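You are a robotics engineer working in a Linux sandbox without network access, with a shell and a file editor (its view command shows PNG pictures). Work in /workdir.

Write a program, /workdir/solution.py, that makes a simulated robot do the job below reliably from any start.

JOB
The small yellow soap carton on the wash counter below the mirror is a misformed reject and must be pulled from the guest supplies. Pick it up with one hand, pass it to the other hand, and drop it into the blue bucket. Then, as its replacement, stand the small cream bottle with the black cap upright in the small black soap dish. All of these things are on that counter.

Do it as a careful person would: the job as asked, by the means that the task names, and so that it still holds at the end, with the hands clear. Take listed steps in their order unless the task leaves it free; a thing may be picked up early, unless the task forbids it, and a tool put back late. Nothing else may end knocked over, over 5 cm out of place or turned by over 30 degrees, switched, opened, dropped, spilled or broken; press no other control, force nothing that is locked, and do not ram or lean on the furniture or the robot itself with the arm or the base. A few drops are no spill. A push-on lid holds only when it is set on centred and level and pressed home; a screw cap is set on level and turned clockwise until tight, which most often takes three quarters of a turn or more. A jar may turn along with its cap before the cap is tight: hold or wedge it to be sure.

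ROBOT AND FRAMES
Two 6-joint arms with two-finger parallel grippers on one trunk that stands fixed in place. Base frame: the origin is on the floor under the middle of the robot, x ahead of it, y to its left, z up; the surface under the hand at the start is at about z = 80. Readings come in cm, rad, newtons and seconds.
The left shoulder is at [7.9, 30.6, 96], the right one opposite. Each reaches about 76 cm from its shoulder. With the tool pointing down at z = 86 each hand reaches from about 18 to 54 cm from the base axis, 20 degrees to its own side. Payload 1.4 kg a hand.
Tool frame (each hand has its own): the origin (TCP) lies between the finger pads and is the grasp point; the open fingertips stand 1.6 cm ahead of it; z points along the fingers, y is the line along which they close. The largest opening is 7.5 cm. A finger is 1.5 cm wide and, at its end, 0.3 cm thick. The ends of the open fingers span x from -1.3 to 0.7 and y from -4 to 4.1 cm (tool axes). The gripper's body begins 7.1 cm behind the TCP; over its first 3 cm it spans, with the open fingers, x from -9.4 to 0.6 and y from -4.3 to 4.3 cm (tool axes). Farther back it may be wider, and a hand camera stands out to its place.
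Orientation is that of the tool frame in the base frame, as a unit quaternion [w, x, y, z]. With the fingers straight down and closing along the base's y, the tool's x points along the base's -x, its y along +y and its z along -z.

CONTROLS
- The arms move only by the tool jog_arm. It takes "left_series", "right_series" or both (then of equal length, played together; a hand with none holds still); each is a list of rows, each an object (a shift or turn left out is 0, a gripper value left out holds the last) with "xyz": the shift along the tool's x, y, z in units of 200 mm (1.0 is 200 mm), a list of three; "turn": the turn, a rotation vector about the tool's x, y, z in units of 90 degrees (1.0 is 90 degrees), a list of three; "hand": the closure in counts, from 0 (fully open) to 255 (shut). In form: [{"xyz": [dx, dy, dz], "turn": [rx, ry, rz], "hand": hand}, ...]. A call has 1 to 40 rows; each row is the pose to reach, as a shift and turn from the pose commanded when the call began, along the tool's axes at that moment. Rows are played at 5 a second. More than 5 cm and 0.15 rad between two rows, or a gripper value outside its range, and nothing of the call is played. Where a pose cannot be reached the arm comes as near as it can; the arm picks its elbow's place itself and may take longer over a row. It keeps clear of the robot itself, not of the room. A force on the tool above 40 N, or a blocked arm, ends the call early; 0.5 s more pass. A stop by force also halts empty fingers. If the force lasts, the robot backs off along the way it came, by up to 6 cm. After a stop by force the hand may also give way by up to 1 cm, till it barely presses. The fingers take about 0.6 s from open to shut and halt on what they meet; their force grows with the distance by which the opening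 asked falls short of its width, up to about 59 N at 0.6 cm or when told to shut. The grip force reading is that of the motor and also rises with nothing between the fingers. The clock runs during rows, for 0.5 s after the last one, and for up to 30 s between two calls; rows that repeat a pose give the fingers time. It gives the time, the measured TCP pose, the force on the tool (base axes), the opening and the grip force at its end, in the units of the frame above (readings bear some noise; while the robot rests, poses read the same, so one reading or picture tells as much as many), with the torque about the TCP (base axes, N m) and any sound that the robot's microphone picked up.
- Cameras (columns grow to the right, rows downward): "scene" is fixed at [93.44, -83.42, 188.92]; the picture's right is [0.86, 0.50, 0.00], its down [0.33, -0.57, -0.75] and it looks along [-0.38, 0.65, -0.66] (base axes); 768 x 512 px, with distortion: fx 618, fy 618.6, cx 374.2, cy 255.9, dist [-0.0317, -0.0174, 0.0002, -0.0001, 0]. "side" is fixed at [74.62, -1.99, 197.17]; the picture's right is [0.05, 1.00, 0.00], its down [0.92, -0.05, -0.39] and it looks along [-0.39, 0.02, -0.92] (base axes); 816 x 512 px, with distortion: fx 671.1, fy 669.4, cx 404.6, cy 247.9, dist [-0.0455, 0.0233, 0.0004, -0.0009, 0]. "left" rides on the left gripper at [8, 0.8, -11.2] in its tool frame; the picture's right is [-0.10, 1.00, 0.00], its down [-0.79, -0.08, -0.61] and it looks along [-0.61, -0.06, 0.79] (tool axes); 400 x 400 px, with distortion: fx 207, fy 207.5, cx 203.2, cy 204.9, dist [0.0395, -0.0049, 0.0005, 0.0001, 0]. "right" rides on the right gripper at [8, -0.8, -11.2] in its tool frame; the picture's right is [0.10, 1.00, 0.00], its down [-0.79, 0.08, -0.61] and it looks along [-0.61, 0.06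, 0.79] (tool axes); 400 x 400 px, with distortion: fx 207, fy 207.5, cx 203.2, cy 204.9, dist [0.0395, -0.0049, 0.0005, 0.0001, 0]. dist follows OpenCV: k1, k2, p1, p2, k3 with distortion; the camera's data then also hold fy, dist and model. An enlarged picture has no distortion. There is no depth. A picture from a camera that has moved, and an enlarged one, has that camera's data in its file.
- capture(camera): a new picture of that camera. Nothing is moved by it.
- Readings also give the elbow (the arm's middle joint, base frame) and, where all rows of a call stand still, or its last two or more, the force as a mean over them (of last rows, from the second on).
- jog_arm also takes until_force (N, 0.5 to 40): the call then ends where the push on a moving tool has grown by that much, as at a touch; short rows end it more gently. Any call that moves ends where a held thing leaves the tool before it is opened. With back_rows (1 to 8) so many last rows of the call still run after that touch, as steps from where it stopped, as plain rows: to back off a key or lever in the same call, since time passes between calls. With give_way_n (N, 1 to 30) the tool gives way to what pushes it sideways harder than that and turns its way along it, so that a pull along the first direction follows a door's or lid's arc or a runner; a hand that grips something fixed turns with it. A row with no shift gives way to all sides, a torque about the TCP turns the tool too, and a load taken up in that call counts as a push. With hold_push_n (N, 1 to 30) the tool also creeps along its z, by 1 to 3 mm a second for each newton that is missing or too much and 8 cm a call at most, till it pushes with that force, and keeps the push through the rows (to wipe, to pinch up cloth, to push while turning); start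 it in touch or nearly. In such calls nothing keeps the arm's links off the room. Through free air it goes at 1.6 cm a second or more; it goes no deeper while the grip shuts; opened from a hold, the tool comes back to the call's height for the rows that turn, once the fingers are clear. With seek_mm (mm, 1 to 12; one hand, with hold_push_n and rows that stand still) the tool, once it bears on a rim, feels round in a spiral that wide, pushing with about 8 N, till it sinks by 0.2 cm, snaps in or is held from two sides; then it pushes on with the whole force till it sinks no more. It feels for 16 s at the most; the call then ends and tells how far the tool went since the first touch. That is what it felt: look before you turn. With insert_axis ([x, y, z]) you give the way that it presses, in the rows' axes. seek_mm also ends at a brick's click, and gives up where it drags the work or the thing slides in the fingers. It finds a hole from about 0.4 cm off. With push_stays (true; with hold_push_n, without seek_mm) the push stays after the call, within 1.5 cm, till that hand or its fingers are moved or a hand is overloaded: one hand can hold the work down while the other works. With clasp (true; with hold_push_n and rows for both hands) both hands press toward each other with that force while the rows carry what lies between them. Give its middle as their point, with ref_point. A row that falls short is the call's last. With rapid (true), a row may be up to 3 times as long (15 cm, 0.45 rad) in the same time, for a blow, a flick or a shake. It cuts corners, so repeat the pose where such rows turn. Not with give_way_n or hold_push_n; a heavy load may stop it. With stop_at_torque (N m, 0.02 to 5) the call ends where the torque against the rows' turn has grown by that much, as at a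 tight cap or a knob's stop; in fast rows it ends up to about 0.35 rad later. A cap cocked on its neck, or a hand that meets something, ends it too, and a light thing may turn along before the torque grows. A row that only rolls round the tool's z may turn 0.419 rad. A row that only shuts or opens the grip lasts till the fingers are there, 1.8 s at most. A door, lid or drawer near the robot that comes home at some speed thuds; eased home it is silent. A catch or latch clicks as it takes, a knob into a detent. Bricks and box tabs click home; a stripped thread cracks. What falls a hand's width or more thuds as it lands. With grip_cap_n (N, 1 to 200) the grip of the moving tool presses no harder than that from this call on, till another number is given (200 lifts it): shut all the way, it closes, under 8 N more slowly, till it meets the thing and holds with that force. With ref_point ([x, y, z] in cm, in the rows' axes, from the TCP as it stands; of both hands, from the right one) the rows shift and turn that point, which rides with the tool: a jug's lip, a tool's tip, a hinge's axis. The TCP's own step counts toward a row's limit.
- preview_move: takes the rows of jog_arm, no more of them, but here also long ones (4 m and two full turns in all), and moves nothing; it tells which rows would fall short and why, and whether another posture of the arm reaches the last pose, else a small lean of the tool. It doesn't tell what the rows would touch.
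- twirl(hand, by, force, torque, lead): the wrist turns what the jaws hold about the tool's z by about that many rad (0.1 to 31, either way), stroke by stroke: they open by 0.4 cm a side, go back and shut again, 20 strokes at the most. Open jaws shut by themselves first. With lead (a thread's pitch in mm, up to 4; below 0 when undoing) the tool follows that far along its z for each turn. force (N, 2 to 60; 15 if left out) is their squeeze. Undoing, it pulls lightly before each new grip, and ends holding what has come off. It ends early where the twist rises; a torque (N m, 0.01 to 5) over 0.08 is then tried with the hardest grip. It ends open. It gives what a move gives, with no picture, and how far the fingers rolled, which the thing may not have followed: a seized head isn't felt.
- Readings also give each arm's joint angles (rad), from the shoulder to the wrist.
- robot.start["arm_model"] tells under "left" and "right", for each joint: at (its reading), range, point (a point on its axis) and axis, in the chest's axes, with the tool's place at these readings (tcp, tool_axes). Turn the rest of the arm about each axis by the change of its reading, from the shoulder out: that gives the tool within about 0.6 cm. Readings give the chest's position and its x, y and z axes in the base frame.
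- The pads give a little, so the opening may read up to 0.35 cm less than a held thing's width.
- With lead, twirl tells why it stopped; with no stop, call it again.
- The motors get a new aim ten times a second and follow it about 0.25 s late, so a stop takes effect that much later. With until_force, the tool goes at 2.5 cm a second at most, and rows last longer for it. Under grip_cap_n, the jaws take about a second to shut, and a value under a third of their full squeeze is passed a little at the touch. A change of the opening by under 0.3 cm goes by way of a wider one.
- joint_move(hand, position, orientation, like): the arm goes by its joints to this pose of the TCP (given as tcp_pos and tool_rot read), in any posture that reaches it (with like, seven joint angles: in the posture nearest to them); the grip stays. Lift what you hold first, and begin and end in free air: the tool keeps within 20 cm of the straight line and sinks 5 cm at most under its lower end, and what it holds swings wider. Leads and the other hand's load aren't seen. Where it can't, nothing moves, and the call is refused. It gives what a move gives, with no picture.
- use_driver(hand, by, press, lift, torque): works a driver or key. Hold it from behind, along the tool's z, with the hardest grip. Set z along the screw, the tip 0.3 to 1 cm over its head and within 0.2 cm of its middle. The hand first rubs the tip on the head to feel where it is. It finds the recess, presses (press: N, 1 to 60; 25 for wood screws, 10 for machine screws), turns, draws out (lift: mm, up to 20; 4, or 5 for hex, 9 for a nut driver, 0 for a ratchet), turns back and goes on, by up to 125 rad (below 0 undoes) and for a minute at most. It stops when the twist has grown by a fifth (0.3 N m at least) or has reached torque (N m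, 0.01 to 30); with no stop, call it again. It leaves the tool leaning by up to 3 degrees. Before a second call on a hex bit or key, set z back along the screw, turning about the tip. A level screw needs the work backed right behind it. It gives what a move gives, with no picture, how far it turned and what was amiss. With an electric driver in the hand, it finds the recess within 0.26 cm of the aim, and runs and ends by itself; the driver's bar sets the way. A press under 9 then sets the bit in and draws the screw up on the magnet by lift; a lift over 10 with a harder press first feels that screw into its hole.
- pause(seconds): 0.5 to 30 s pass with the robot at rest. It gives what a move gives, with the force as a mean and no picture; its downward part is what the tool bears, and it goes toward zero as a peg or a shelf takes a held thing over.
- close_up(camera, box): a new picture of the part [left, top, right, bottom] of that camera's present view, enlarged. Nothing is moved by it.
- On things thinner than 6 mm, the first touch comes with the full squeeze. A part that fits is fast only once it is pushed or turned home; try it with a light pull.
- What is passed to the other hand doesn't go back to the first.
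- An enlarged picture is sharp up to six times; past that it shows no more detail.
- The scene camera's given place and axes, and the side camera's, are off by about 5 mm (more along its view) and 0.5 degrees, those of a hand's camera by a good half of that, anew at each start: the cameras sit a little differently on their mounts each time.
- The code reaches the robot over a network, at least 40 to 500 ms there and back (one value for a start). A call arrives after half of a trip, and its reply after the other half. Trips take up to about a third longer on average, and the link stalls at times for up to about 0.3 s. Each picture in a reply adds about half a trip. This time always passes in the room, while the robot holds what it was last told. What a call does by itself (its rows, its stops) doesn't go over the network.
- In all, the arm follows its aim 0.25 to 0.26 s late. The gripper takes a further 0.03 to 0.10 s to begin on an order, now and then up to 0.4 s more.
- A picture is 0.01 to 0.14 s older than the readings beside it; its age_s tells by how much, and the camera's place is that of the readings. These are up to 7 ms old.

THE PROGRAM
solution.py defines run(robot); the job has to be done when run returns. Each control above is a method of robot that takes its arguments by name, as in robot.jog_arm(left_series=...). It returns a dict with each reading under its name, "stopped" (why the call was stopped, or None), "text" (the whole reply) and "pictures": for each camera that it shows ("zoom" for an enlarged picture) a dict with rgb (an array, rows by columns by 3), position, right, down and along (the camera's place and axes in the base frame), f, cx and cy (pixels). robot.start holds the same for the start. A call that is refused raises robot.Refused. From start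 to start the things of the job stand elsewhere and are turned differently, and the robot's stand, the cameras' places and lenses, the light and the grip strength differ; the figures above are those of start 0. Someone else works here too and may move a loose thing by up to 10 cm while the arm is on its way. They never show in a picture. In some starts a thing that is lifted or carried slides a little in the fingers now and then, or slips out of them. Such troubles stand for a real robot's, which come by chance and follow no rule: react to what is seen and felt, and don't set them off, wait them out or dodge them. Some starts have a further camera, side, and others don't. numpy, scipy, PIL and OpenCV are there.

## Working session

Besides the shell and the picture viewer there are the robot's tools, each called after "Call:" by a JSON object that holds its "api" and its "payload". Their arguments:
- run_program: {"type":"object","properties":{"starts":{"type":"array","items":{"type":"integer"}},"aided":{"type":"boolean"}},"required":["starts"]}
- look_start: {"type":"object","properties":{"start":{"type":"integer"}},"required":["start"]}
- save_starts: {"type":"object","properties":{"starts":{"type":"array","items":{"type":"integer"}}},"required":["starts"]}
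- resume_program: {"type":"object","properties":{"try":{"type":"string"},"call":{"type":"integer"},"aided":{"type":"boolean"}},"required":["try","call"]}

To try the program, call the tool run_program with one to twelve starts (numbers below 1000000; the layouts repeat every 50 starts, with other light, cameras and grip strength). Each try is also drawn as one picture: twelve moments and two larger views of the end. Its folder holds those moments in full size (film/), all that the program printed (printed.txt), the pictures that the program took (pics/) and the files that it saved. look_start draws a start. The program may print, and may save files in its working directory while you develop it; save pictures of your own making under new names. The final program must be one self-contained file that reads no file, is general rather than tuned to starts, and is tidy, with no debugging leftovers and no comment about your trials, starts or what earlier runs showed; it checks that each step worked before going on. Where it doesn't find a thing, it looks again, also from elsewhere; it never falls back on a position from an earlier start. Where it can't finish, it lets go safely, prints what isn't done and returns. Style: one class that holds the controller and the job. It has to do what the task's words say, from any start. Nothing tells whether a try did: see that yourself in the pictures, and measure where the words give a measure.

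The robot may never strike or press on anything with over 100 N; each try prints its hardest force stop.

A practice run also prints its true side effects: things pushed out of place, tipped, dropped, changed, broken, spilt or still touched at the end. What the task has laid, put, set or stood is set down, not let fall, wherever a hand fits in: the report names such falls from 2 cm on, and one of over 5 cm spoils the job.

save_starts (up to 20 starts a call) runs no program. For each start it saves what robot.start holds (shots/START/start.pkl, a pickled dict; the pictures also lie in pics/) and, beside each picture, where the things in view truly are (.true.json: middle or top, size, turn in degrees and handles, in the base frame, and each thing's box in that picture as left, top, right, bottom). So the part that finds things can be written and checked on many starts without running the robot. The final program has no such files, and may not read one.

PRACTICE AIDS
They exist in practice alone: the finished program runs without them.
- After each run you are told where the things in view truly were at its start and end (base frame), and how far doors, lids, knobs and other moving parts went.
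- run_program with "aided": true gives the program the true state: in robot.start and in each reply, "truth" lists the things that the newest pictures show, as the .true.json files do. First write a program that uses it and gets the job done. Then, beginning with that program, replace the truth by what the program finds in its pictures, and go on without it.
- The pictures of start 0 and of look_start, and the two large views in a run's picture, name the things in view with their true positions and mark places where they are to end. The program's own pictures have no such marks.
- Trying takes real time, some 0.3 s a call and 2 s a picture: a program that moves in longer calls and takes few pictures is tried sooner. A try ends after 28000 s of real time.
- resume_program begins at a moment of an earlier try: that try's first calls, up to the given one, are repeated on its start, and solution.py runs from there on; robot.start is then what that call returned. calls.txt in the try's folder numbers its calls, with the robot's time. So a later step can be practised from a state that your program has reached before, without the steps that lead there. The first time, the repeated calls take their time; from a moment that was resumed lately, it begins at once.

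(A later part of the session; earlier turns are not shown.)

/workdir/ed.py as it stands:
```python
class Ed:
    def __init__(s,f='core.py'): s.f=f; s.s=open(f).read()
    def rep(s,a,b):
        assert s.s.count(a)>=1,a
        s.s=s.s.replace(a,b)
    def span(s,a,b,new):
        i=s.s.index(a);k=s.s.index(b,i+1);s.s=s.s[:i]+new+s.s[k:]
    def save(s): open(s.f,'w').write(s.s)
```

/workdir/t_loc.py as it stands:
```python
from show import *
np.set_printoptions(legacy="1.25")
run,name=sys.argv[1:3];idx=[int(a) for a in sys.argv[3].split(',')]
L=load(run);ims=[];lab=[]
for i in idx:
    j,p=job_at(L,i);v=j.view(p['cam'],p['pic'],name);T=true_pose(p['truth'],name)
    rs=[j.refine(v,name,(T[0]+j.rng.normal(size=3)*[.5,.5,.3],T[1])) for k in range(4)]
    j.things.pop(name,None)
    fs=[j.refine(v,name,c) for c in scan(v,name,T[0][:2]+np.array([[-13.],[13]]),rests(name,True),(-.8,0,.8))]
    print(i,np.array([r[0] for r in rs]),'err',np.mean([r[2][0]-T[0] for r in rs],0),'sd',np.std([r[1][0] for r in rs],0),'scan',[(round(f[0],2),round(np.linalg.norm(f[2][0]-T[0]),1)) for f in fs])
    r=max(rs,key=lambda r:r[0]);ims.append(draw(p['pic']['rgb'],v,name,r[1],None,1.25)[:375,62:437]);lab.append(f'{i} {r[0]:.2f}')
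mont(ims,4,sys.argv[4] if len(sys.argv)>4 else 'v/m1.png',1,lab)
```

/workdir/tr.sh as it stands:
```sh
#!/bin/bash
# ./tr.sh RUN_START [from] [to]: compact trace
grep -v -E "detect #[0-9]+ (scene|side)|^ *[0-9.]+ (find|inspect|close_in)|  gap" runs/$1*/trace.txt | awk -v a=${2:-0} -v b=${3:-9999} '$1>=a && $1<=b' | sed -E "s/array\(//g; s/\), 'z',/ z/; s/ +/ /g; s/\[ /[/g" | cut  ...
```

```bash
cd /workdir
./tr.sh 008_start1 20; echo; ./tr.sh 008_start0 100; echo; ./tr.sh 008_start12 130 235
```

```text
 103.0 pick right bottle
 103.0 travel right ([45.09, -10.26, 87.55] z [0.65, -0.17, -0.74]))
 109.5 detect #31 right bottle 0.66 [53.45 -12.25 84.28] err [0.45 0.35 -0.22] swing [-3.7 0.5 0. ]
 109.5 detect #32 right bottle 0.66 [53.43 -12.24 84.23] err [0.43 0.36 -0.27] swing [-3.8 0.1 0. ]
 113.1 move right at [49.93 -11.64 85.78] off [0.18 -0.19 -0.1 ] 0.3 F [-5. -3.2 0.9]
 114.4 move right at [49.86 -11.39 86.05] off [0.11 0.06 0.17] 0.1 F [0.8 0.4 -0.8]
 114.4 detect #33 right bottle 0.52 [53.18 -12.34 84.36] err [0.18 0.26 -0.14] swing [-4.7 -0.2 0. ]
 116.7 move right at [52.85 -12.48 84.71] off [-0.14 -0.09 -0.13] 0.2 F [-3.8 -1.8 0.7]
 116.7 detect #34 right bottle 0.37 [52.61 -12.53 84.27] err [-0.39 0.07 -0.23] swing [-3.8 1.1 0. ]
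 116.7 grasp right bottle ([52.61, -12.56, 84.28] z [0.02, 0.07, 1. ])) 3.1
 123.5 move right at [52.73 -12.64 87.36] off [-0.22 -0.16 -0.77] 1.5 F [-4.1 -2.7 -3.7]
 123.5 fit #35 right bottle 0.38 [52.68 -12.78 85.68] err [-0.12 -0.18 -0.02] swing [-1.8 -4.5 -0. ]
 123.5 fit #35 right bottle 0.39 [52.66 -12.78 85.66] err [-0.14 -0.18 -0.04] swing [-1.5 -4.6 0.2]
 123.5 grip [1.06 -0. 1.29] [-19. -140. 6.]
 123.5 stand_bottle
 123.5 travel right ([47.6 , -28.37, 89.81] z [0.61, -0.16, -0.78]))
 127.9 reply {'stopped': 'stopped in row 9 (right hand): the held thing left the tool; the commanded pose is now the measured one', 'st
 127.9 !! the bottle slipped out of the right hand
 127.9 recover
 127.9 open left 7.5
 127.9 open right 7.5
 129.4 pick right bottle
 129.4 travel right ([45.22, -13.2 , 87.55] z [0.67, -0.12, -0.74]))
 135.7 detect #42 right bottle 0.64 [53.5 -14.63 84.12] err [0.2 0.37 -0.38] swing [-3.8 -0.3 0. ]
 135.7 detect #43 right bottle 0.64 [53.5 -14.63 84.09] err [0.2 0.37 -0.41] swing [-3.9 -0.5 0. ]
 139.3 move right at [49.53 -14.03 85.54] off [-0.26 0.17 -0.25] 0.4 F [-3.6 -1.5 1.7]
 140.7 move right at [49.95 -14.1 85.96] off [0.16 0.1 0.17] 0.3 F [-1.5 -0.6 -0.7]
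 142.0 move right at [49.73 -14.22 85.65] off [-0.06 -0.02 -0.14] 0.2 F [1.9 2.4 -0.2]
 142.0 detect #44 right bottle 0.50 [53.66 -14.98 84.18] err [0.36 0.02 -0.32] swing [-4.8 -0.8 0. ]
 144.5 move right at [53.27 -15.09 84.74] off [-0.2 -0.06 0.05] 0.6 F [-5.1 -1.1 1.6]
 144.5 detect #45 right bottle 0.32 [52.92 -14.96 84.21] err [-0.38 0.04 -0.29] swing [-3.5 0.9 0. ]
 146.9 move right at [53.01 -15.01 84.47] off [0.29 -0.07 -0.13] 0.4 F [3.7 1.3 -0.5]
 148.2 move right at [52.67 -14.76 84.36] off [-0.05 0.18 -0.24] 0.4 F [2.6 1.7 -2.2]
 149.6 move right at [52.57 -15.08 84.59] off [-0.15 -0.14 -0.01] 0.5 F [3.9 2. -1.4]
 149.6 detect #46 right bottle 0.33 [52.8 -14.94 84.3 ] err [-0.5 0.06 -0.2 ] swing [-3.6 0.5 0. ]
 149.6 grasp right bottle ([52.79, -14.96, 84.29] z [0.01, 0.06, 1. ])) 3.1
 156.2 move right at [52.31 -15.22 87.83] off [-0.18 0.05 -0.3 ] 0.4 F [-0.7 -0.3 -3.3]
 156.2 fit #47 right bottle 0.14 [52.39 -15.29 87.45] err [-0.71 0.11 -0.25] swing [0.1 1.1 -0.1]
 156.2 fit #47 right bottle 0.19 [52.62 -15.31 87.48] err [-0.48 0.09 -0.22] swing [0.7 6.3 -0.8]
 156.2 grip [0.05 0. 0.35] [-12. -138. 5.]
 156.2 stand_bottle
 156.2 travel right ([47.39, -28.32, 88.44] z [0.66, -0.12, -0.75]))
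 161.6 detect #50 right dish 0.71 [48.19 -28.98 80.39] err [0.59 -0.18 -0.41] swing [-3.4 2.7 0. ]
 161.6 fit #51 right bottle 0.22 [47.79 -28.18 88.14] err [-0.51 0.02 -0.46] swing [-0. 0.3 -0.1]
 161.6 fit #51 right bottle 0.26 [47.91 -28.2 88.12] err [-0.39 0. -0.48] swing [0. 0.3 -0. ]
 161.6 grip [0.05 0. 0.35] [-12. -138. 5.]
 161.6 detect #52 right dish 0.75 [47.76 -28.78 80.25] err [0.16 0.02 -0.55] swing [-4.5 1.2 0. ]
 164.3 move right at [47.58 -28.94 86.29] off [0.09 0.09 -0.01] 0.7 F [0.2 -0.4 0.9]
 164.3 fit #53 right bottle 0.07 [47.68 -28.98 85.93] err [-0.72 0.22 -0.37] swing [0.2 1.9 -0.2]
 164.3 fit #53 right bottle 0.15 [47.78 -28.99 85.95] err [-0.62 0.21 -0.35] swing [1. 6.1 -0.5]
 164.3 grip [0.05 0. 0.35] [-12. -138. 5.]
 164.3 detect #54 right dish 0.74 [47.74 -28.78 80.31] err [0.14 0.02 -0.49] swing [-3.5 1.7 0. ]
 166.7 move right at [47.79 -28.74 84.9 ] off [0.29 0.08 0.45] 1.0 F [-2. -1.2 2.7]
 166.7 open right
 171.4 move right at [40.12 -27.39 87.32] off [0.21 -0.09 -0.08] 0.3 F [2.8 0.2 -1.5]
 171.4 detect #55 right bottle 0.53 [48.94 -28.51 84.35] err [0.24 0.39 -0.65] swing [-3. -0.5 0. ]
 171.4 detect #56 right dish 0.65 [48.08 -28.53 80.16] err [0.48 0.27 -0.64] swing [-3.5 1.3 0. ]
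 171.4 travel right ([32., -32., 106.] z [0.41, 0.15, -0.9 ]))

 133.6 move right at [55.18 -15.13 86.64] off [-0.12 0.15 -0.18] 0.6 F [2.9 -0.7 1.1]
 135.2 move right at [55.16 -15.38 86.83] off [-0.14 -0.1 0.01] 0.5 F [-3.5 -0.2 -1.1]
 135.2 detect #33 right bottle 0.45 [56.2 -11.74 85.44] err [0. 0.16 0.94] swing [-0. -4.3 0. ]
 139.1 move right at [56.52 -11.86 86.18] off [0.3 0.07 0.26] 0.9 F [-2.3 -1.3 0.8]
 140.7 move right at [56.09 -11.94 85.82] off [-0.13 -0.01 -0.1 ] 0.6 F [-4.3 -0.9 -0.3]
 140.7 detect #34 right bottle 0.43 [56.21 -11.37 85.38] err [0.01 0.53 0.88] swing [0.9 -3.7 0. ]
 140.7 grasp right bottle ([56.24, -11.37, 85.4 ] z [-0.06, -0.02, 1. ])) 3.1
 148.3 move right at [55.83 -12. 88.4 ] off [-0.23 -0.05 -0.82] 0.7 F [2. 0.6 -2.3]
 148.3 fit #35 right bottle 0.35 [55.97 -11.34 88.16] err [0.07 0.56 1.06] swing [1.6 -0. 0.4]
 148.3 fit #35 right bottle 0.47 [56.02 -11.37 88.34] err [0.12 0.53 1.24] swing [-17.1 3.8 -1.6]
 148.3 grip [-0.5 -0.02 0.59] [78. -101. -44.]
 148.3 stand_bottle
 148.3 travel right ([44.8 , -38.91, 88.03] z [0.48, 0.71, -0.52]))
 156.6 detect #38 right dish 0.60 [44.93 -39.33 80.83] err [-0.47 -0.93 0.03] swing [-3.2 -4.1 0. ]
 156.6 fit #39 right bottle 0.40 [45.43 -38.13 88.47] err [-0.37 -0.83 0.47] swing [0.4 -0.6 -0.4]
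 156.6 fit #39 right bottle 0.33 [45.48 -38.2 88.46] err [-0.32 -0.9 0.46] swing [0.8 -0.5 0. ]
 156.6 grip [-0.58 0.02 0.73] [78. -102. -45.]
 156.6 detect #40 right dish 0.53 [45.05 -39.91 80.82] err [-0.35 -1.51 0.02] swing [-1.2 -3.2 0. ]
 161.6 move right at [44.51 -40.57 86.24] off [-0.22 0.17 -0.19] 0.6 F [-2.5 4.1 0.3]
 163.2 move right at [45.06 -40.93 86.4 ] off [0.33 -0.19 -0.03] 0.6 F [1.2 -0.8 -1.3]
 164.8 move right at [44.42 -40.6 86.39] off [-0.31 0.14 -0.04] 0.8 F [1.5 -0.7 -1.7]
 164.8 fit #41 right bottle 0.30 [44.84 -39.85 86.5 ] err [-0.46 -0.85 0.5 ] swing [-1. 0.3 -0.5]
 164.8 fit #41 right bottle 0.30 [44.84 -39.85 86.51] err [-0.46 -0.85 0.51] swing [-1.4 0.6 -0.5]
 164.8 grip [-0.54 0.07 0.68] [77. -102. -47.]
 164.8 detect #42 right dish 0.59 [44.92 -39.47 80.85] err [-0.48 -1.07 0.05] swing [-3.3 -3.7 0. ]
 168.9 move right at [44.85 -40.44 85.37] off [0.28 -0.15 0.8 ] 1.1 F [0.5 -5.1 5.4]
 168.9 open right
 173.9 move right at [40.32 -46.69 87.51] off [0.12 0.21 -0.07] 0.5 F [-2.4 4.2 0.9]
 173.9 detect #43 right bottle 0.27 [40.33 -43.14 85.82] err [-1.97 0.06 2.92] swing [-0. 0. 0.]
 173.9 !! the right hand does not see the bottle where it was
 173.9 recover
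 173.9 open left 7.5
 173.9 open right 7.5
 173.9 pick right bottle
 173.9 travel right ([37.76, -51.55, 87.55] z [0.34, 0.59, -0.74]))
 183.9 detect #48 right bottle 0.36 [41.53 -46.32 85.3 ] err [-0.77 -3.12 2.4 ] swing [2.8 5.1 0. ]
 183.9 travel right ([36.83, -53.04, 88.2 ] z [0.39, 0.55, -0.74]))
 190.9 detect #51 right bottle 0.33 [40.64 -46.2 85.52] err [-1.66 -3. 2.62] swing [-1.2 -1. 0. ]
 190.9 detect #52 right bottle 0.34 [40.75 -46.16 85.58] err [-1.55 -2.96 2.68] swing [-1.9 -1.1 0. ]
 197.5 move right at [38.62 -49.42 86.66] off [0.01 -0.07 -0.28] 0.3 F [2.5 -3.1 -1.1]
 199.1 move right at [38.58 -49.23 86.99] off [-0.03 0.12 0.05] 0.6 F [1.3 -2.8 -1.3]
 199.1 detect #53 right bottle 0.31 [41.16 -45.08 85.28] err [-1.14 -1.88 2.38] swing [-2.1 -2.4 0. ]
 202.2 move right at [39.04 -48.37 86.7 ] off [0.01 -0.13 -0.07] 0.4 F [1.5 -3.1 -0.8]
 202.2 detect #54 right bottle 0.33 [41.4 -44.71 85.07] err [-0.9 -1.51 2.17] swing [-2.8 -3.7 0. ]
 205.1 move right at [39.36 -47.89 86.65] off [0.06 -0.01 0.08] 0.3 F [1.4 -4.2 0.1]
 205.1 detect #55 right bottle 0.34 [41.43 -44.52 85. ] err [-0.87 -1.32 2.1 ] swing [-2.6 -3.8 0. ]
 208.8 move right at [41.48 -44.71 85.49] off [0.08 0.03 0.1 ] 0.5 F [1.4 -3.3 -0.2]
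 208.8 detect #56 right bottle 0.35 [41.87 -43.7 84.48] err [-0.43 -0.5 1.58] swing [-4.7 -7.2 0. ]
 211.9 move right at [41.79 -43.88 84.77] off [-0.05 0.04 -0.09] 0.3 F [2.4 -3.7 0.3]
 211.9 detect #57 right bottle 0.31 [42.22 -37.44 85.06] err [-0.08 5.76 2.16] swing [-1.8 -1.8 0. ]
 211.9 !! the thing has moved
 211.9 recover
 211.9 open left 7.5
 211.9 open right 7.5
 217.5 move right at [35.94 -52.8 88.32] off [-0.15 0.15 0. ] 0.7 F [-2. 4.6 -0.3]
 217.5 pick right bottle
 217.5 travel right ([36.38, -52.27, 87.55] z [0.39, 0.55, -0.74]))
 223.5 detect #62 right bottle 0.34 [41.18 -44.09 84.7 ] err [-1.12 -0.89 1.8 ] swing [-3.3 -4. 0. ]
 223.5 detect #63 right bottle 0.33 [41.22 -44.06 84.7 ] err [-1.08 -0.86 1.8 ] swing [-3.4 -3.9 0. ]
 230.4 move right at [39.51 -47.55 86.06] off [0.29 -0.22 -0.03] 0.2 F [3.2 -3.5 -0.6]
 232.0 move right at [39. -47.39 85.99] off [-0.22 -0.06 -0.1 ] 0.4 F [-0.5 2.9 -1. ]
 233.6 move right at [39.28 -47.11 86.23] off [0.06 0.22 0.14] 0.3 F [-1. 2.3 1. ]
 233.6 detect #64 right bottle 0.31 [41.29 -44.34 84.8 ] err [-1.01 -1.14 1.9 ] swing [-4.9 -7.8 0. ]
```

```bash
cd /workdir; ls; wc -l core.py dev.py; cat mk.sh
```

```text
core.py
dev.py
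ed.py
exp1.py
exp2.py
exp3.py
feas.py
feas2.py
geo.py
kin.py
lay.py
m1.py
mk.sh
mont.py
off.py
ov.py
pics
runs
shots
show.py
solution.py
start0
summ.py
t_fix2.py
t_fix3.py
t_fixed.py
t_hand.py
t_loc.py
t_plan.py
tr.sh
tv.py
tv2.py
tv3.py
v
vis.py
  938 core.py
   84 dev.py
 1022 total
#!/bin/bash
# ./mk.sh dev [opts] | final
if [ "$1" = final ]; then cp core.py solution.py; else cat core.py dev.py | sed "s/^OPTS = dict()/OPTS = dict($2)/" > solution.py; fi
python -c "import solution"
```

```bash
cd /workdir; sed -n 1,480p core.py
```

```text
"""Hand the reject soap carton over into the bucket, then stand the bottle in the soap dish.

Lengths are in cm and angles in rad. A pose is a pair (position, rotation matrix) in the base frame.
"""
import cv2
import numpy as np
from scipy.spatial.transform import Rotation

COUNTER = 80.0
WORK_AREA = np.array([[34.0, -50.0], [78.0, 38.0]])
UP = np.array([0.0, 0.0, 1.0])
SIGN = {"left": 1.0, "right": -1.0}
OTHER = {"left": "right", "right": "left"}

# The arm: yaw, shoulder, elbow, wrist pitch, wrist yaw, roll.
LIMITS = np.array([[-2.5, 2.5], [-1.53, 2.05], [-9.0, 3.05], [-1.53, 1.53], [-1.53, 1.53], [-2.05, 2.05]])
UPPER_ARM, FOREARM, FOREARM_BEND, WRIST_LINK = 26.4, 25.23, 0.2403, 7.4
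WRIST_TO_TCP = np.array([4.4, 0.0, 16.62])
PLAY = np.array([0.003, 0.009, 0.005, 0.007, 0.004, 0.006])   # by how much friction holds each joint back
OPEN = 7.5
GRIP_FORCE = 25.0
TAKING_GAP = 4.6
PARK = {"left": ([24.0, 42.0, 106.0], 0.0, 0.45), "right": ([32.0, -32.0, 106.0], 0.35, 0.45)}
LOOKOUTS = [([42.0, -18.0, 104.0], 0.6, 0.45), ([28.0, -45.0, 104.0], 0.2, 0.45), ([50.0, -28.0, 104.0], 1.2, 0.5)]

# The things, each about its own middle.
CARTON = np.array([6.0, 4.2, 1.7])
DRUMS = {"bottle": (1.55, 1.55, 4.65), "dish": (5.4, 5.4, 0.8), "bucket": (10.3, 15.0, 13.3)}
DISH_FLOOR = 0.5

# Planes of a prepared picture.
LIGHT, WARM, GREEN, YELLOW, BLUE, DARK, COOL, GROUND, DEPTH = range(9)


def turn(axis, angle):
    """Rotation matrices about a named axis."""
    angle = np.asarray(angle, float)
    i = "xyz".index(axis)
    j, k = (i + 1) % 3, (i + 2) % 3
    R = np.zeros(angle.shape + (3, 3))
    R[..., i, i] = 1.0
    R[..., j, j] = R[..., k, k] = np.cos(angle)
    R[..., k, j] = np.sin(angle)
    R[..., j, k] = -R[..., k, j]
    return R


def exp(vector):
    return Rotation.from_rotvec(vector).as_matrix()


def log(R):
    return Rotation.from_matrix(R).as_rotvec()


def back(R):
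    return np.swapaxes(R, -1, -2)


def rotate(R, v):
    return (R @ np.asarray(v, float)[..., None])[..., 0]


def compose(a, b):
    return a[0] + rotate(a[1], b[0]), a[1] @ b[1]


def invert(a):
    return -rotate(back(a[1]), a[0]), back(a[1])


def shifted(pose, by):
    return pose[0] + by, pose[1]


def apart(a, b):
    """The distance and the angle between two poses."""
    return np.linalg.norm(a[0] - b[0]), np.linalg.norm(log(a[1].T @ b[1]))


def grid(*axes):
    return [g.ravel() for g in np.meshgrid(*axes, indexing="ij")]


def ramp(x, low, high):
    return np.clip((x - low) / (high - low), 0.0, 1.0)


def eased(count):
    """Steps from 0 to 1 that begin and end gently."""
    t = np.linspace(0.0, 1.0, count)
    return t * t * (3 - 2 * t)


def tool_frame(heading, pitch, roll=0.0):
    """The tool leaning by pitch from straight down toward a heading."""
    return turn("z", heading) @ turn("y", np.pi - np.asarray(pitch)) @ turn("z", roll)


def shoulder(side):
    return np.array([6.0, 30.0 * SIGN[side], 96.0])


def forward(side, q):
    """The tool pose at joint angles q, and the shoulder, elbow and wrist on the way to it."""
    yaw = turn("z", q[..., 0])
    link = yaw @ turn("y", q[..., 1:4].sum(-1))
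    root = shoulder(side) + 2.0 * yaw[..., 0]
    elbow = root + UPPER_ARM * (yaw @ turn("y", q[..., 1]))[..., 2]
    wrist = elbow + FOREARM * (yaw @ turn("y", q[..., 1] + q[..., 2] - FOREARM_BEND))[..., 2]
    R = link @ turn("x", q[..., 4]) @ turn("z", q[..., 5])
    return (wrist + WRIST_LINK * link[..., 2] + R @ WRIST_TO_TCP, R), (root, elbow, wrist, link)


def inverse(side, pose):
    """Joint angles for tool poses; they lie outside the limits where a pose is out of reach."""
    w = pose[0] - pose[1] @ WRIST_TO_TCP - shoulder(side)
    yaw = np.arctan2(w[..., 1], w[..., 0])
    M = turn("z", -yaw) @ pose[1]
    pitch = np.arctan2(M[..., 0, 2], M[..., 2, 2]) % (2 * np.pi)
    r = np.hypot(w[..., 0], w[..., 1]) - 2.0 - WRIST_LINK * np.sin(pitch)
    z = w[..., 2] - WRIST_LINK * np.cos(pitch)
    cosine = (r * r + z * z - UPPER_ARM ** 2 - FOREARM ** 2) / (2 * UPPER_ARM * FOREARM)
    bend = np.arccos(np.clip(cosine, -1, 1))
    lift = np.arctan2(r, z) - np.arctan2(FOREARM * np.sin(bend), UPPER_ARM + FOREARM * np.cos(bend))
    elbow = bend + FOREARM_BEND - np.sqrt(2 * np.maximum(cosine - 1, 0.0))
    wrist = -np.arcsin(np.clip(M[..., 1, 2], -1, 1)), np.arctan2(M[..., 1, 0], M[..., 1, 1])
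    return np.stack([yaw, lift, elbow, pitch - lift - elbow, *wrist], -1)


def slack(q):
    """How far an arm is from its joints' limits and from full stretch, as a length."""
    bend = q[..., 2] - FOREARM_BEND
    return np.minimum(30.0 * np.minimum(q - LIMITS[:, 0], LIMITS[:, 1] - q).min(-1) - 1.2, 13.0 * bend * np.abs(bend) - 0.6)


def hand_balls(gap):
    """Balls (x, y, z, radius) that fill the gripper and its camera, in the tool frame."""
    balls = []
    for z, r, rear, count in ((1.3, 0.3, -0.8, 3), (0.7, 0.36, -1.3, 3), (0.0, 0.45, -1.9, 3), (-0.8, 0.58, -2.6, 3),
                              (-1.9, 0.75, -3.5, 3), (-3.4, 1.05, -4.9, 3), (-5.6, 1.55, -9.7, 5)):
        balls += [(x, s * (gap / 2 + r - 0.1), z, r) for x in np.linspace(0.6 - r, rear + r, count) for s in (-1, 1)]
    balls += [(x, y, -8.0, 1.8) for x in (-1.0, -4.4, -7.8) for y in (-2.8, 0.0, 2.8)]
    balls += [(-4.4, 0.0, z, 3.3) for z in (-10.5, -13.5, -16.6)] + [(-8.2, 0.0, -10.0, 1.9)]
    balls += [(x, 0.0, -12.0, 1.1) for x in (0.0, 2.0, 4.0, 6.0)] + [(8.6, 0.0, -12.0, 2.0)]
    return np.array(balls)


def arm_balls(side, q, hand):
    """Middles and radii of balls that fill an arm whose hand is made of the given balls."""
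    (p, R), (root, elbow, wrist, link) = forward(side, q)
    head = np.array([[-5.6, 0.0, 7.4], [-2.5, 0.0, 3.0], [0.0, 0.0, 0.0]])
    parts = [p[..., None, :] + hand[:, :3] @ back(R), wrist[..., None, :] + head @ back(link)]
    for a, b, steps in ((wrist, elbow, (0.2, 0.4, 0.6, 0.8, 1.0)), (elbow, root, (0.25, 0.5))):
        parts.append(a[..., None, :] + np.array(steps)[:, None] * (b - a)[..., None, :])
    return np.concatenate(parts, -2), np.r_[hand[:, 3], 4.0, 3.8, 4.2, [4.6] * 5, 4.2, 4.2]


def thing_balls(name, pose):
    """Balls that fill the carton or the bottle."""
    if name == "carton":
        local = np.array([[x, y, 0.0, 1.0] for x in (-2.2, -0.7, 0.7, 2.2) for y in (-1.3, 0.0, 1.3)])
    else:
        local = np.array([[0.0, 0.0, z, 1.7] for z in np.linspace(-3.3, 3.3, 7)])
    return np.c_[pose[0] + local[:, :3] @ pose[1].T, local[:, 3]]


def between(a, b):
    """The least gap between two sets of balls, each given as middles and radii."""
    square = np.square(a[0]).sum(-1)[..., None] + np.square(b[0]).sum(-1)[..., None, :] - 2.0 * a[0] @ back(b[0])
    return (np.sqrt(np.maximum(square, 0.0)) - a[1][:, None] - b[1]).min((-1, -2))


def outside(excess):
    return np.linalg.norm(np.maximum(excess, 0.0), axis=-1) + np.minimum(excess.max(-1), 0.0)


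def distance(points, name, pose):
    """Signed distance of points from a thing."""
    local = (points - pose[0]) @ pose[1]
    if name == "carton":
        return outside(np.abs(local) - CARTON / 2)
    foot, top, half = DRUMS[name]
    radius = foot + (top - foot) * ramp(local[..., 2], -half, half)
    return outside(np.stack([np.hypot(local[..., 0], local[..., 1]) - radius, np.abs(local[..., 2]) - half], -1))


def drum(foot, top, z0, z1, n=20):
    a = np.arange(n) * 2 * np.pi / n
    return np.concatenate([np.c_[r * np.cos(a), r * np.sin(a), np.full(n, z)] for r, z in ((foot, z0), (top, z1))])


def finger_tip(sign):
    y = OPEN / 2
    return np.array([[x, sign * (y + t), z] for z, front, rear, thick in ((1.12, 0.47, -0.58, 0.3), (-1.98, 0.52, -3.23, 1.2))
                     for x in (front, rear) for t in (0.0, thick)])


# Convex parts of each thing: corners, the plane that is higher inside than outside (None: any edge), and weight.
PARTS = {
    "carton": [(np.array(grid(*[(-0.5, 0.5)] * 3)).T * CARTON, YELLOW, 1.0)],
    "dish": [(drum(4.5, 5.35, -0.8, 0.7, 32), DARK, 0.55), (drum(5.35, 5.35, 0.55, 0.75, 32), None, 0.45)],
    "bucket": [(drum(9.3, 13.4, -13.3, 13.1, 32), BLUE, 1.0)],
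    "bottle": [(drum(1.1, 1.2, 2.8, 4.65), DARK, 0.45), (drum(1.48, 1.48, -4.55, 1.1), None, 0.35),
               (drum(1.4, 1.4, -4.5, -3.5), COOL, 0.2)],
    "bottle from above": [(drum(1.4, 1.2, 1.0, 4.65), DARK, 0.6), (drum(1.48, 1.48, -4.55, 1.1), None, 0.3),
                          (drum(1.4, 1.4, -4.5, -3.5), COOL, 0.1)],
    "fingers": [(finger_tip(1), None, 0.5), (finger_tip(-1), None, 0.5)],
}
BAND = {"carton": 0.55, "bottle": 0.45, "dish": 0.6, "bucket": 1.5, "fingers": 0.25}
FOOTPRINT = {"carton": 5.0, "bottle": 3.5, "dish": 7.0}
SURE = {"carton": 0.4, "bottle": 0.3, "dish": 0.35, "bucket": 0.35, "fingers": 0.3}
PLAIN = {"carton": 0.75, "bottle": 0.5, "dish": 0.6, "bucket": 0.7}


def project(view, points):
    """Column, row and depth of points in a picture."""
    d = (points - view["position"]) @ view["axes"]
    depth = np.maximum(d[..., 2:], 0.5)
    return np.concatenate([view["centre"] + view["f"] * d[..., :2] / depth, depth], -1)


def sample(view, at):
    return cv2.remap(view["planes"], at[..., :2].astype(np.float32), None, cv2.INTER_LINEAR)


def outline(corners, count, directions):
    """Evenly spaced points on the hull of projected corners, and the outward normals there."""
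    a = np.arange(directions) * 2 * np.pi / directions
    farthest = (corners[..., :2] @ np.array([np.cos(a), np.sin(a)])).argmax(1)
    hull = np.take_along_axis(corners, farthest[..., None], 1)
    edge = np.roll(hull, -1, 1) - hull
    length = np.linalg.norm(edge[..., :2], axis=-1) + 1e-6
    end = length.cumsum(1)
    at = end[:, -1:] * (np.arange(count) + 0.5) / count
    i = np.arange(len(corners))[:, None], (end[:, None, :] < at[..., None]).sum(-1)
    along = edge[i] / length[i][..., None]
    return hull[i] + along * (at - end[i] + length[i])[..., None], along[..., [1, 0, 2]] * [1, -1, 0]


def match(view, name, poses, band, fine=True):
    """How well a picture shows a thing's outline at each of the poses, from 0 to 1."""
    total = 0.0
    for corners, plane, weight in view["parts"]:
        at, normal = outline(project(view, poses[0][:, None] + corners @ back(poses[1])), *((48, 64) if fine else (20, 16)))
        step = normal * np.maximum(band * view["f"] / at[..., 2:], 1.2)
        inner, outer = sample(view, at - step), sample(view, at + step)
        seen = np.minimum(inner[..., DEPTH], outer[..., DEPTH]) > at[..., 2] * (name != "fingers")
        if plane is None:
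            rise = np.linalg.norm((inner - outer)[..., :3] * (3.0, 7.0, 12.0), axis=-1) ** 2
            rise = rise / (1.0 + rise)
        else:
            rise = inner[..., plane] - outer[..., plane]
        rise, half = rise * seen, seen.shape[1] // 2
        paired = np.minimum(rise, np.roll(rise, half, 1)).sum(1) / ((seen & np.roll(seen, half, 1)).sum(1) + 1.0)
        share = seen.mean(1) / (0.7 * seen.mean(1) + 0.3)
        total = total + weight * share * (0.5 * rise.sum(1) / (seen.sum(1) + 1.0) + 0.5 * paired)
    return total


def grounded(view, name, places):
    """How surely there is counter around each of the places, from 0 to 1."""
    if name not in FOOTPRINT:
        return np.ones(len(places))
    ring = drum(FOOTPRINT[name], FOOTPRINT[name] + 1.5, COUNTER, COUNTER, 10)
    at = project(view, places[:, None] * [1, 1, 0] + ring)
    around = sample(view, at)
    seen = around[..., DEPTH] > at[..., 2]
    return ramp((around[..., GROUND] * seen).sum(1) / (seen.sum(1) + 1.0), 0.15, 0.5)


def colours(rgb):
    """Lightness, warmth and greenness, on a scale on which shade changes only the first."""
    r, g, b = np.moveaxis(np.log(cv2.GaussianBlur(rgb.astype(np.float32), (0, 0), 0.9) + 10.0), -1, 0)
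    return np.dstack([(r + g + b) / 3, r - b, g - 0.7 * r - 0.3 * b])


def counter_tone(view, colour):
    """The counter's own colour in a picture, and whether enough of the counter is in view to tell."""
    v, u = grid(np.arange(0, colour.shape[0], 6), np.arange(0, colour.shape[1], 6))
    rays = np.c_[(np.c_[u, v] - view["centre"]) / view["f"], np.ones(len(u))] @ view["axes"].T
    hits = view["position"] + rays * ((COUNTER - view["position"][2]) / np.minimum(rays[:, 2:], -1e-6))
    on_counter = (np.abs(hits[:, 0] - 60.0) < 18.0) & (np.abs(hits[:, 1]) < 52.0)
    enough = on_counter.sum() > 300
    samples = colour[v, u][on_counter | ~enough]
    samples = samples[samples[:, LIGHT] >= np.percentile(samples[:, LIGHT], 25)]
    return np.median(samples[samples[:, WARM] >= np.percentile(samples[:, WARM], 50)], 0), enough


def cues(colour):
    """The planes by which the things are told from the counter, from colours relative to the counter's."""
    light, warm, green = np.moveaxis(colour, -1, 0)
    blue = ramp(-warm, 0.5, 0.75)
    not_red = ramp(green, -0.1, -0.05)
    yellow = ramp(green, 0.02, 0.07) * ramp(warm, -0.35, -0.2) * ramp(light, -1.1, -0.8)
    dark = ramp(-light - 2.0 * warm, 0.4, 1.2) * (1.0 - blue) * not_red
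    cool = ramp(2.0 * green - warm, 0.08, 0.35) * (1.0 - blue) * ramp(-light, -0.2, 0.1)
    ground = ramp(warm, -0.28, -0.14) * ramp(light, -1.0, -0.7) * not_red
    return [light, warm, green, yellow, blue, dark, cool, ground]


def rests(name, usual):
    """Heights and orientations in which a thing may rest on the counter."""
    if name == "carton":
        sides = [(2, np.eye(3))] if usual else [(1, turn("x", np.pi / 2)), (0, turn("y", np.pi / 2))]
        return [(COUNTER + CARTON[k] / 2, turn("z", a) @ R) for k, R in sides for a in np.arange(8) * np.pi / 8]
    if usual:
        return [(COUNTER + DRUMS[name][2], np.eye(3))]
    return [(COUNTER + DRUMS[name][0], turn("z", a) @ turn("y", np.pi / 2)) for a in np.arange(20) * np.pi / 10]


def scan(view, name, area, stands, heights):
    """The few poses on the counter at which a thing's outline matches best."""
    step = 1.3 * BAND[name]
    x, y, z, k = grid(*(np.arange(low, high, step) for low, high in area.T), heights, np.arange(len(stands)))
    P = np.c_[x, y, z + np.array([height for height, _ in stands])[k]]
    R = np.array([R for _, R in stands])[k]
    corners, plane, _ = view["parts"][0]
    likely = np.pad(cv2.dilate(view["planes"][..., plane], np.ones((9, 9))) > 0.3, 1)
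    u, v = np.clip(project(view, P + R @ corners.mean(0))[:, :2] + 1, 0, np.array(likely.shape[::-1]) - 1).astype(int).T
    P, R = P[likely[v, u]], R[likely[v, u]]
    score = np.zeros(len(P))
    for i in range(0, len(P), 5000):
        part = slice(i, i + 5000)
        score[part] = match(view, name, (P[part], R[part]), BAND[name], False) * grounded(view, name, P[part])
    found = []
    while len(found) < 3 and len(P) and score.max() > 0.08:
        i = score.argmax()
        found.append((P[i], R[i]))
        score[np.linalg.norm(P[:, :2] - P[i, :2], axis=1) < 7 * BAND[name]] = 0.0
    return found


def nearest_twin(pose, model):
    """Of the poses in which the carton looks the same, the one nearest to the model."""
    twins = [pose[1] * signs for signs in ((1, 1, 1), (1, -1, -1), (-1, 1, -1), (-1, -1, 1))]
    return pose[0], max(twins, key=lambda R: np.trace(R.T @ model[1]))


class Job:
    """The controller of both arms, and the job that they do. A step that fails raises RuntimeError."""

    def __init__(self, robot):
        self.robot = robot
        self.rng = np.random.default_rng(0)
        self.cameras = robot.start["pictures"]
        self.fixed = [camera for camera in self.cameras if camera not in SIGN]
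        self.pose, self.gap, self.force = {}, {}, {}
        self.read(robot.start)
        self.mount = {side: np.zeros(3) for side in SIGN}   # where each hand camera truly sits, from its given place
        self.tone = {}                                      # by camera: the counter's colour
        self.things = {}                                    # poses of the things on the counter
        self.held = {}                                      # by hand: a thing's name and its pose in the tool frame
        self.drag = {side: np.zeros(6) for side in SIGN}    # by how much each joint's command leads it
        self.way_out = {}                                   # by hand: the place to back off to from close work
        self.passed = self.discarded = self.placed = False

    def read(self, reply):
        for side in SIGN:
            w, x, y, z = reply[side + "_tool_rot"]
            self.pose[side] = np.array(reply[side + "_tcp_pos"]), Rotation.from_quat([x, y, z, w]).as_matrix()
            self.gap[side] = reply[side + "_gripper_width"]
            self.force[side] = np.array(reply[side + "_wrist_force"])

    # ---- seeing ----

    def lens(self, camera, picture):
        position = np.array(picture["position"])
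        if camera in SIGN:
            position = position + self.pose[camera][1] @ self.mount[camera]
        return {"camera": camera, "position": position, "f": picture["f"], "centre": np.array([picture["cx"], picture["cy"]]),
                "axes": np.array([picture["right"], picture["down"], picture["along"]]).T}

    def picture(self, camera):
        """An undistorted picture: a hand camera's whole view, or the work area from a fixed camera."""
        height, width = self.cameras[camera]["rgb"].shape[:2]
        box = [0, 0, width, height]
        if camera in self.fixed:
            corners = np.array(grid(WORK_AREA[:, 0], WORK_AREA[:, 1], (COUNTER, COUNTER + 15.0))).T
            at = project(self.lens(camera, self.cameras[camera]), corners)
            box = np.clip(np.r_[at.min(0)[:2], at.max(0)[:2]], 0, [width, height] * 2).astype(int).tolist()
        return self.robot.close_up(camera=camera, box=box)["pictures"]["zoom"]

    def view(self, camera, picture, sought):
        """A picture prepared for matching, with the depth of whatever may hide the thing sought."""
        view = self.lens(camera, picture)
        colour = colours(picture["rgb"])
        tone, enough = counter_tone(view, colour)
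        if camera not in self.tone or enough and tone[WARM] > self.tone[camera][WARM] - 0.08:
            self.tone[camera] = tone
        planes = cues(colour - self.tone[camera])
        if camera in SIGN:
            planes[YELLOW] = cv2.morphologyEx(planes[YELLOW], cv2.MORPH_CLOSE, np.ones((15, 5)))
        balls = []
        for side in SIGN:
            hand = self.hand(side, self.gap[side], sought)
            if side == camera:
                balls.append(np.c_[self.pose[side][0] + hand[:, :3] @ self.pose[side][1].T, hand[:, 3] + 0.1])
            else:
                middles, radii = arm_balls(side, inverse(side, self.pose[side]), hand)
                balls.append(np.c_[middles, radii + (0.3 if camera in SIGN else 1.0)])
        if camera in SIGN and sought != "bottle" and "bottle" in self.things:
            balls.append(thing_balls("bottle", self.things["bottle"]))
        balls = np.concatenate(balls)
        at = project(view, balls[:, :3])
        depth = np.full(colour.shape[:2], 1000.0, np.float32)
        for i in np.argsort(-at[:, 2]):
            if at[i, 2] > balls[i, 3] + 0.5:
                cv2.circle(depth, at[i, :2].round().astype(int).tolist(), round(view["f"] * balls[i, 3] / at[i, 2]), at[i, 2], -1)
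        if sought != "bucket" and "bucket" in self.things and camera in self.fixed:
            middle = self.things["bucket"][0]
            hull = cv2.convexHull(project(view, middle + drum(9.5, 15.0, -13.3, 13.3))[:, :2].astype(np.int32))
            hidden = cv2.fillConvexPoly(np.zeros(depth.shape, np.uint8), hull, 1) > 0
            depth[hidden] = np.minimum(depth[hidden], project(view, middle + 6.0 * UP)[2])
        view["planes"] = np.dstack(planes + [depth]).astype(np.float32)
        steep = sought == "bottle" and view["position"][2] > COUNTER + 22.0
        view["parts"] = PARTS["bottle from above" if steep else sought]
        return view

    def fit(self, view, name, pose, spread, prior, axes=np.eye(3), pivot=None, rounds=12):
        """Refine a pose by shifts along the axes and turns about them; returns its match and the pose.

        Turns about the first two axes swing the thing round the pivot, as a leaning hand's camera would show it,
        so the pose is returned twice: as it is seen, and without that swing.
        """
        pivot = pose[0] if pivot is None else pivot

        def poses(x):
            swing = exp(x[:, 3:] * [1, 1, 0] @ axes.T)
            spin = exp(x[:, 3:] * [0, 0, 1] @ axes.T)
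            return pivot + rotate(swing, pose[0] + x[:, :3] @ axes.T - pivot), swing @ spin @ pose[1]

        mean, cov = np.zeros(6), np.diag(np.square(spread))
        for i in range(rounds):
            x = self.rng.multivariate_normal(mean, cov, 20 * rounds)
            band = BAND[name] * max(0.82 ** i, 0.25)
            merit = 60.0 * match(view, name, poses(x), band) - 0.5 * np.square(x / np.array(prior)).sum(1)
            best = x[np.argsort(-merit)[:3 * rounds]]
            cov = 0.2 * cov + 0.9 * (best - mean).T @ (best - mean) / len(best)
            mean = best.mean(0)
        P, R = poses(np.array([mean, mean * [1, 1, 1, 0, 0, 1]]))
        return match(view, name, (P[:1], R[:1]), 0.7 * BAND[name])[0], (P[0], R[0]), (P[1], R[1])

    def refine(self, view, name, pose):
        """Fit a thing that rests on the counter near a pose."""
        band, spin = BAND[name], 0.15 * (name == "carton" or pose[1][2, 2] < 0.7)
        if view["camera"] in SIGN:
            p, R = self.pose[view["camera"]]
            score, seen, level = self.fit(view, name, pose, [band, band, 0.4, 0.025, 0.04, spin], [3.0, 3.0, 0.5, 0.025, 0.06, 1.0],
                                          turn("z", np.arctan2(R[1, 1], R[0, 1])), p)
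        else:
            score, seen, level = self.fit(view, name, pose, [1.5 * band, 1.5 * band, 0, 0, 0, spin], [9.0] * 6, rounds=6)
        return score, seen, level

    def detect(self, view, name, usual=True):
        """The best match of a thing on the counter, as fit gives it; its last known place is tried first."""
        best, area = (0.0, None, None), WORK_AREA
        if name in self.things:
            best = self.refine(view, name, self.things[name])
            area = self.things[name][0][:2] + np.array([[-13.0], [13.0]])
        if best[0] < PLAIN[name]:
            heights = (-0.8, 0.0, 0.8) if view["camera"] in SIGN else (0.0,)
            for pose in scan(view, name, area, rests(name, usual), heights):
                found = self.refine(view, name, pose)
                if found[0] * grounded(view, name, found[1][0][None])[0] > best[0] + 0.03:
                    best = found
        return best

    def survey(self, cameras=None, names=("bucket", "dish", "bottle", "carton")):
        """Bring the places of the things on the counter up to date; returns the names of those seen."""
        pictures = {camera: self.picture(camera) for camera in cameras or self.fixed}
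        seen = set()
        for name in names:
            if name in [held[0] for held in self.held.values()] or name == "carton" and self.discarded:
                continue
            views = [self.view(camera, picture, name) for camera, picture in pictures.items()]
            found = [self.detect(view, name) for view in views]
            if max(score for score, _, _ in found) < SURE[name] + 0.2 and name == "carton":
                found += [self.detect(view, name, False) for view in views]
            score, _, pose = max(found, key=lambda result: result[0])
```

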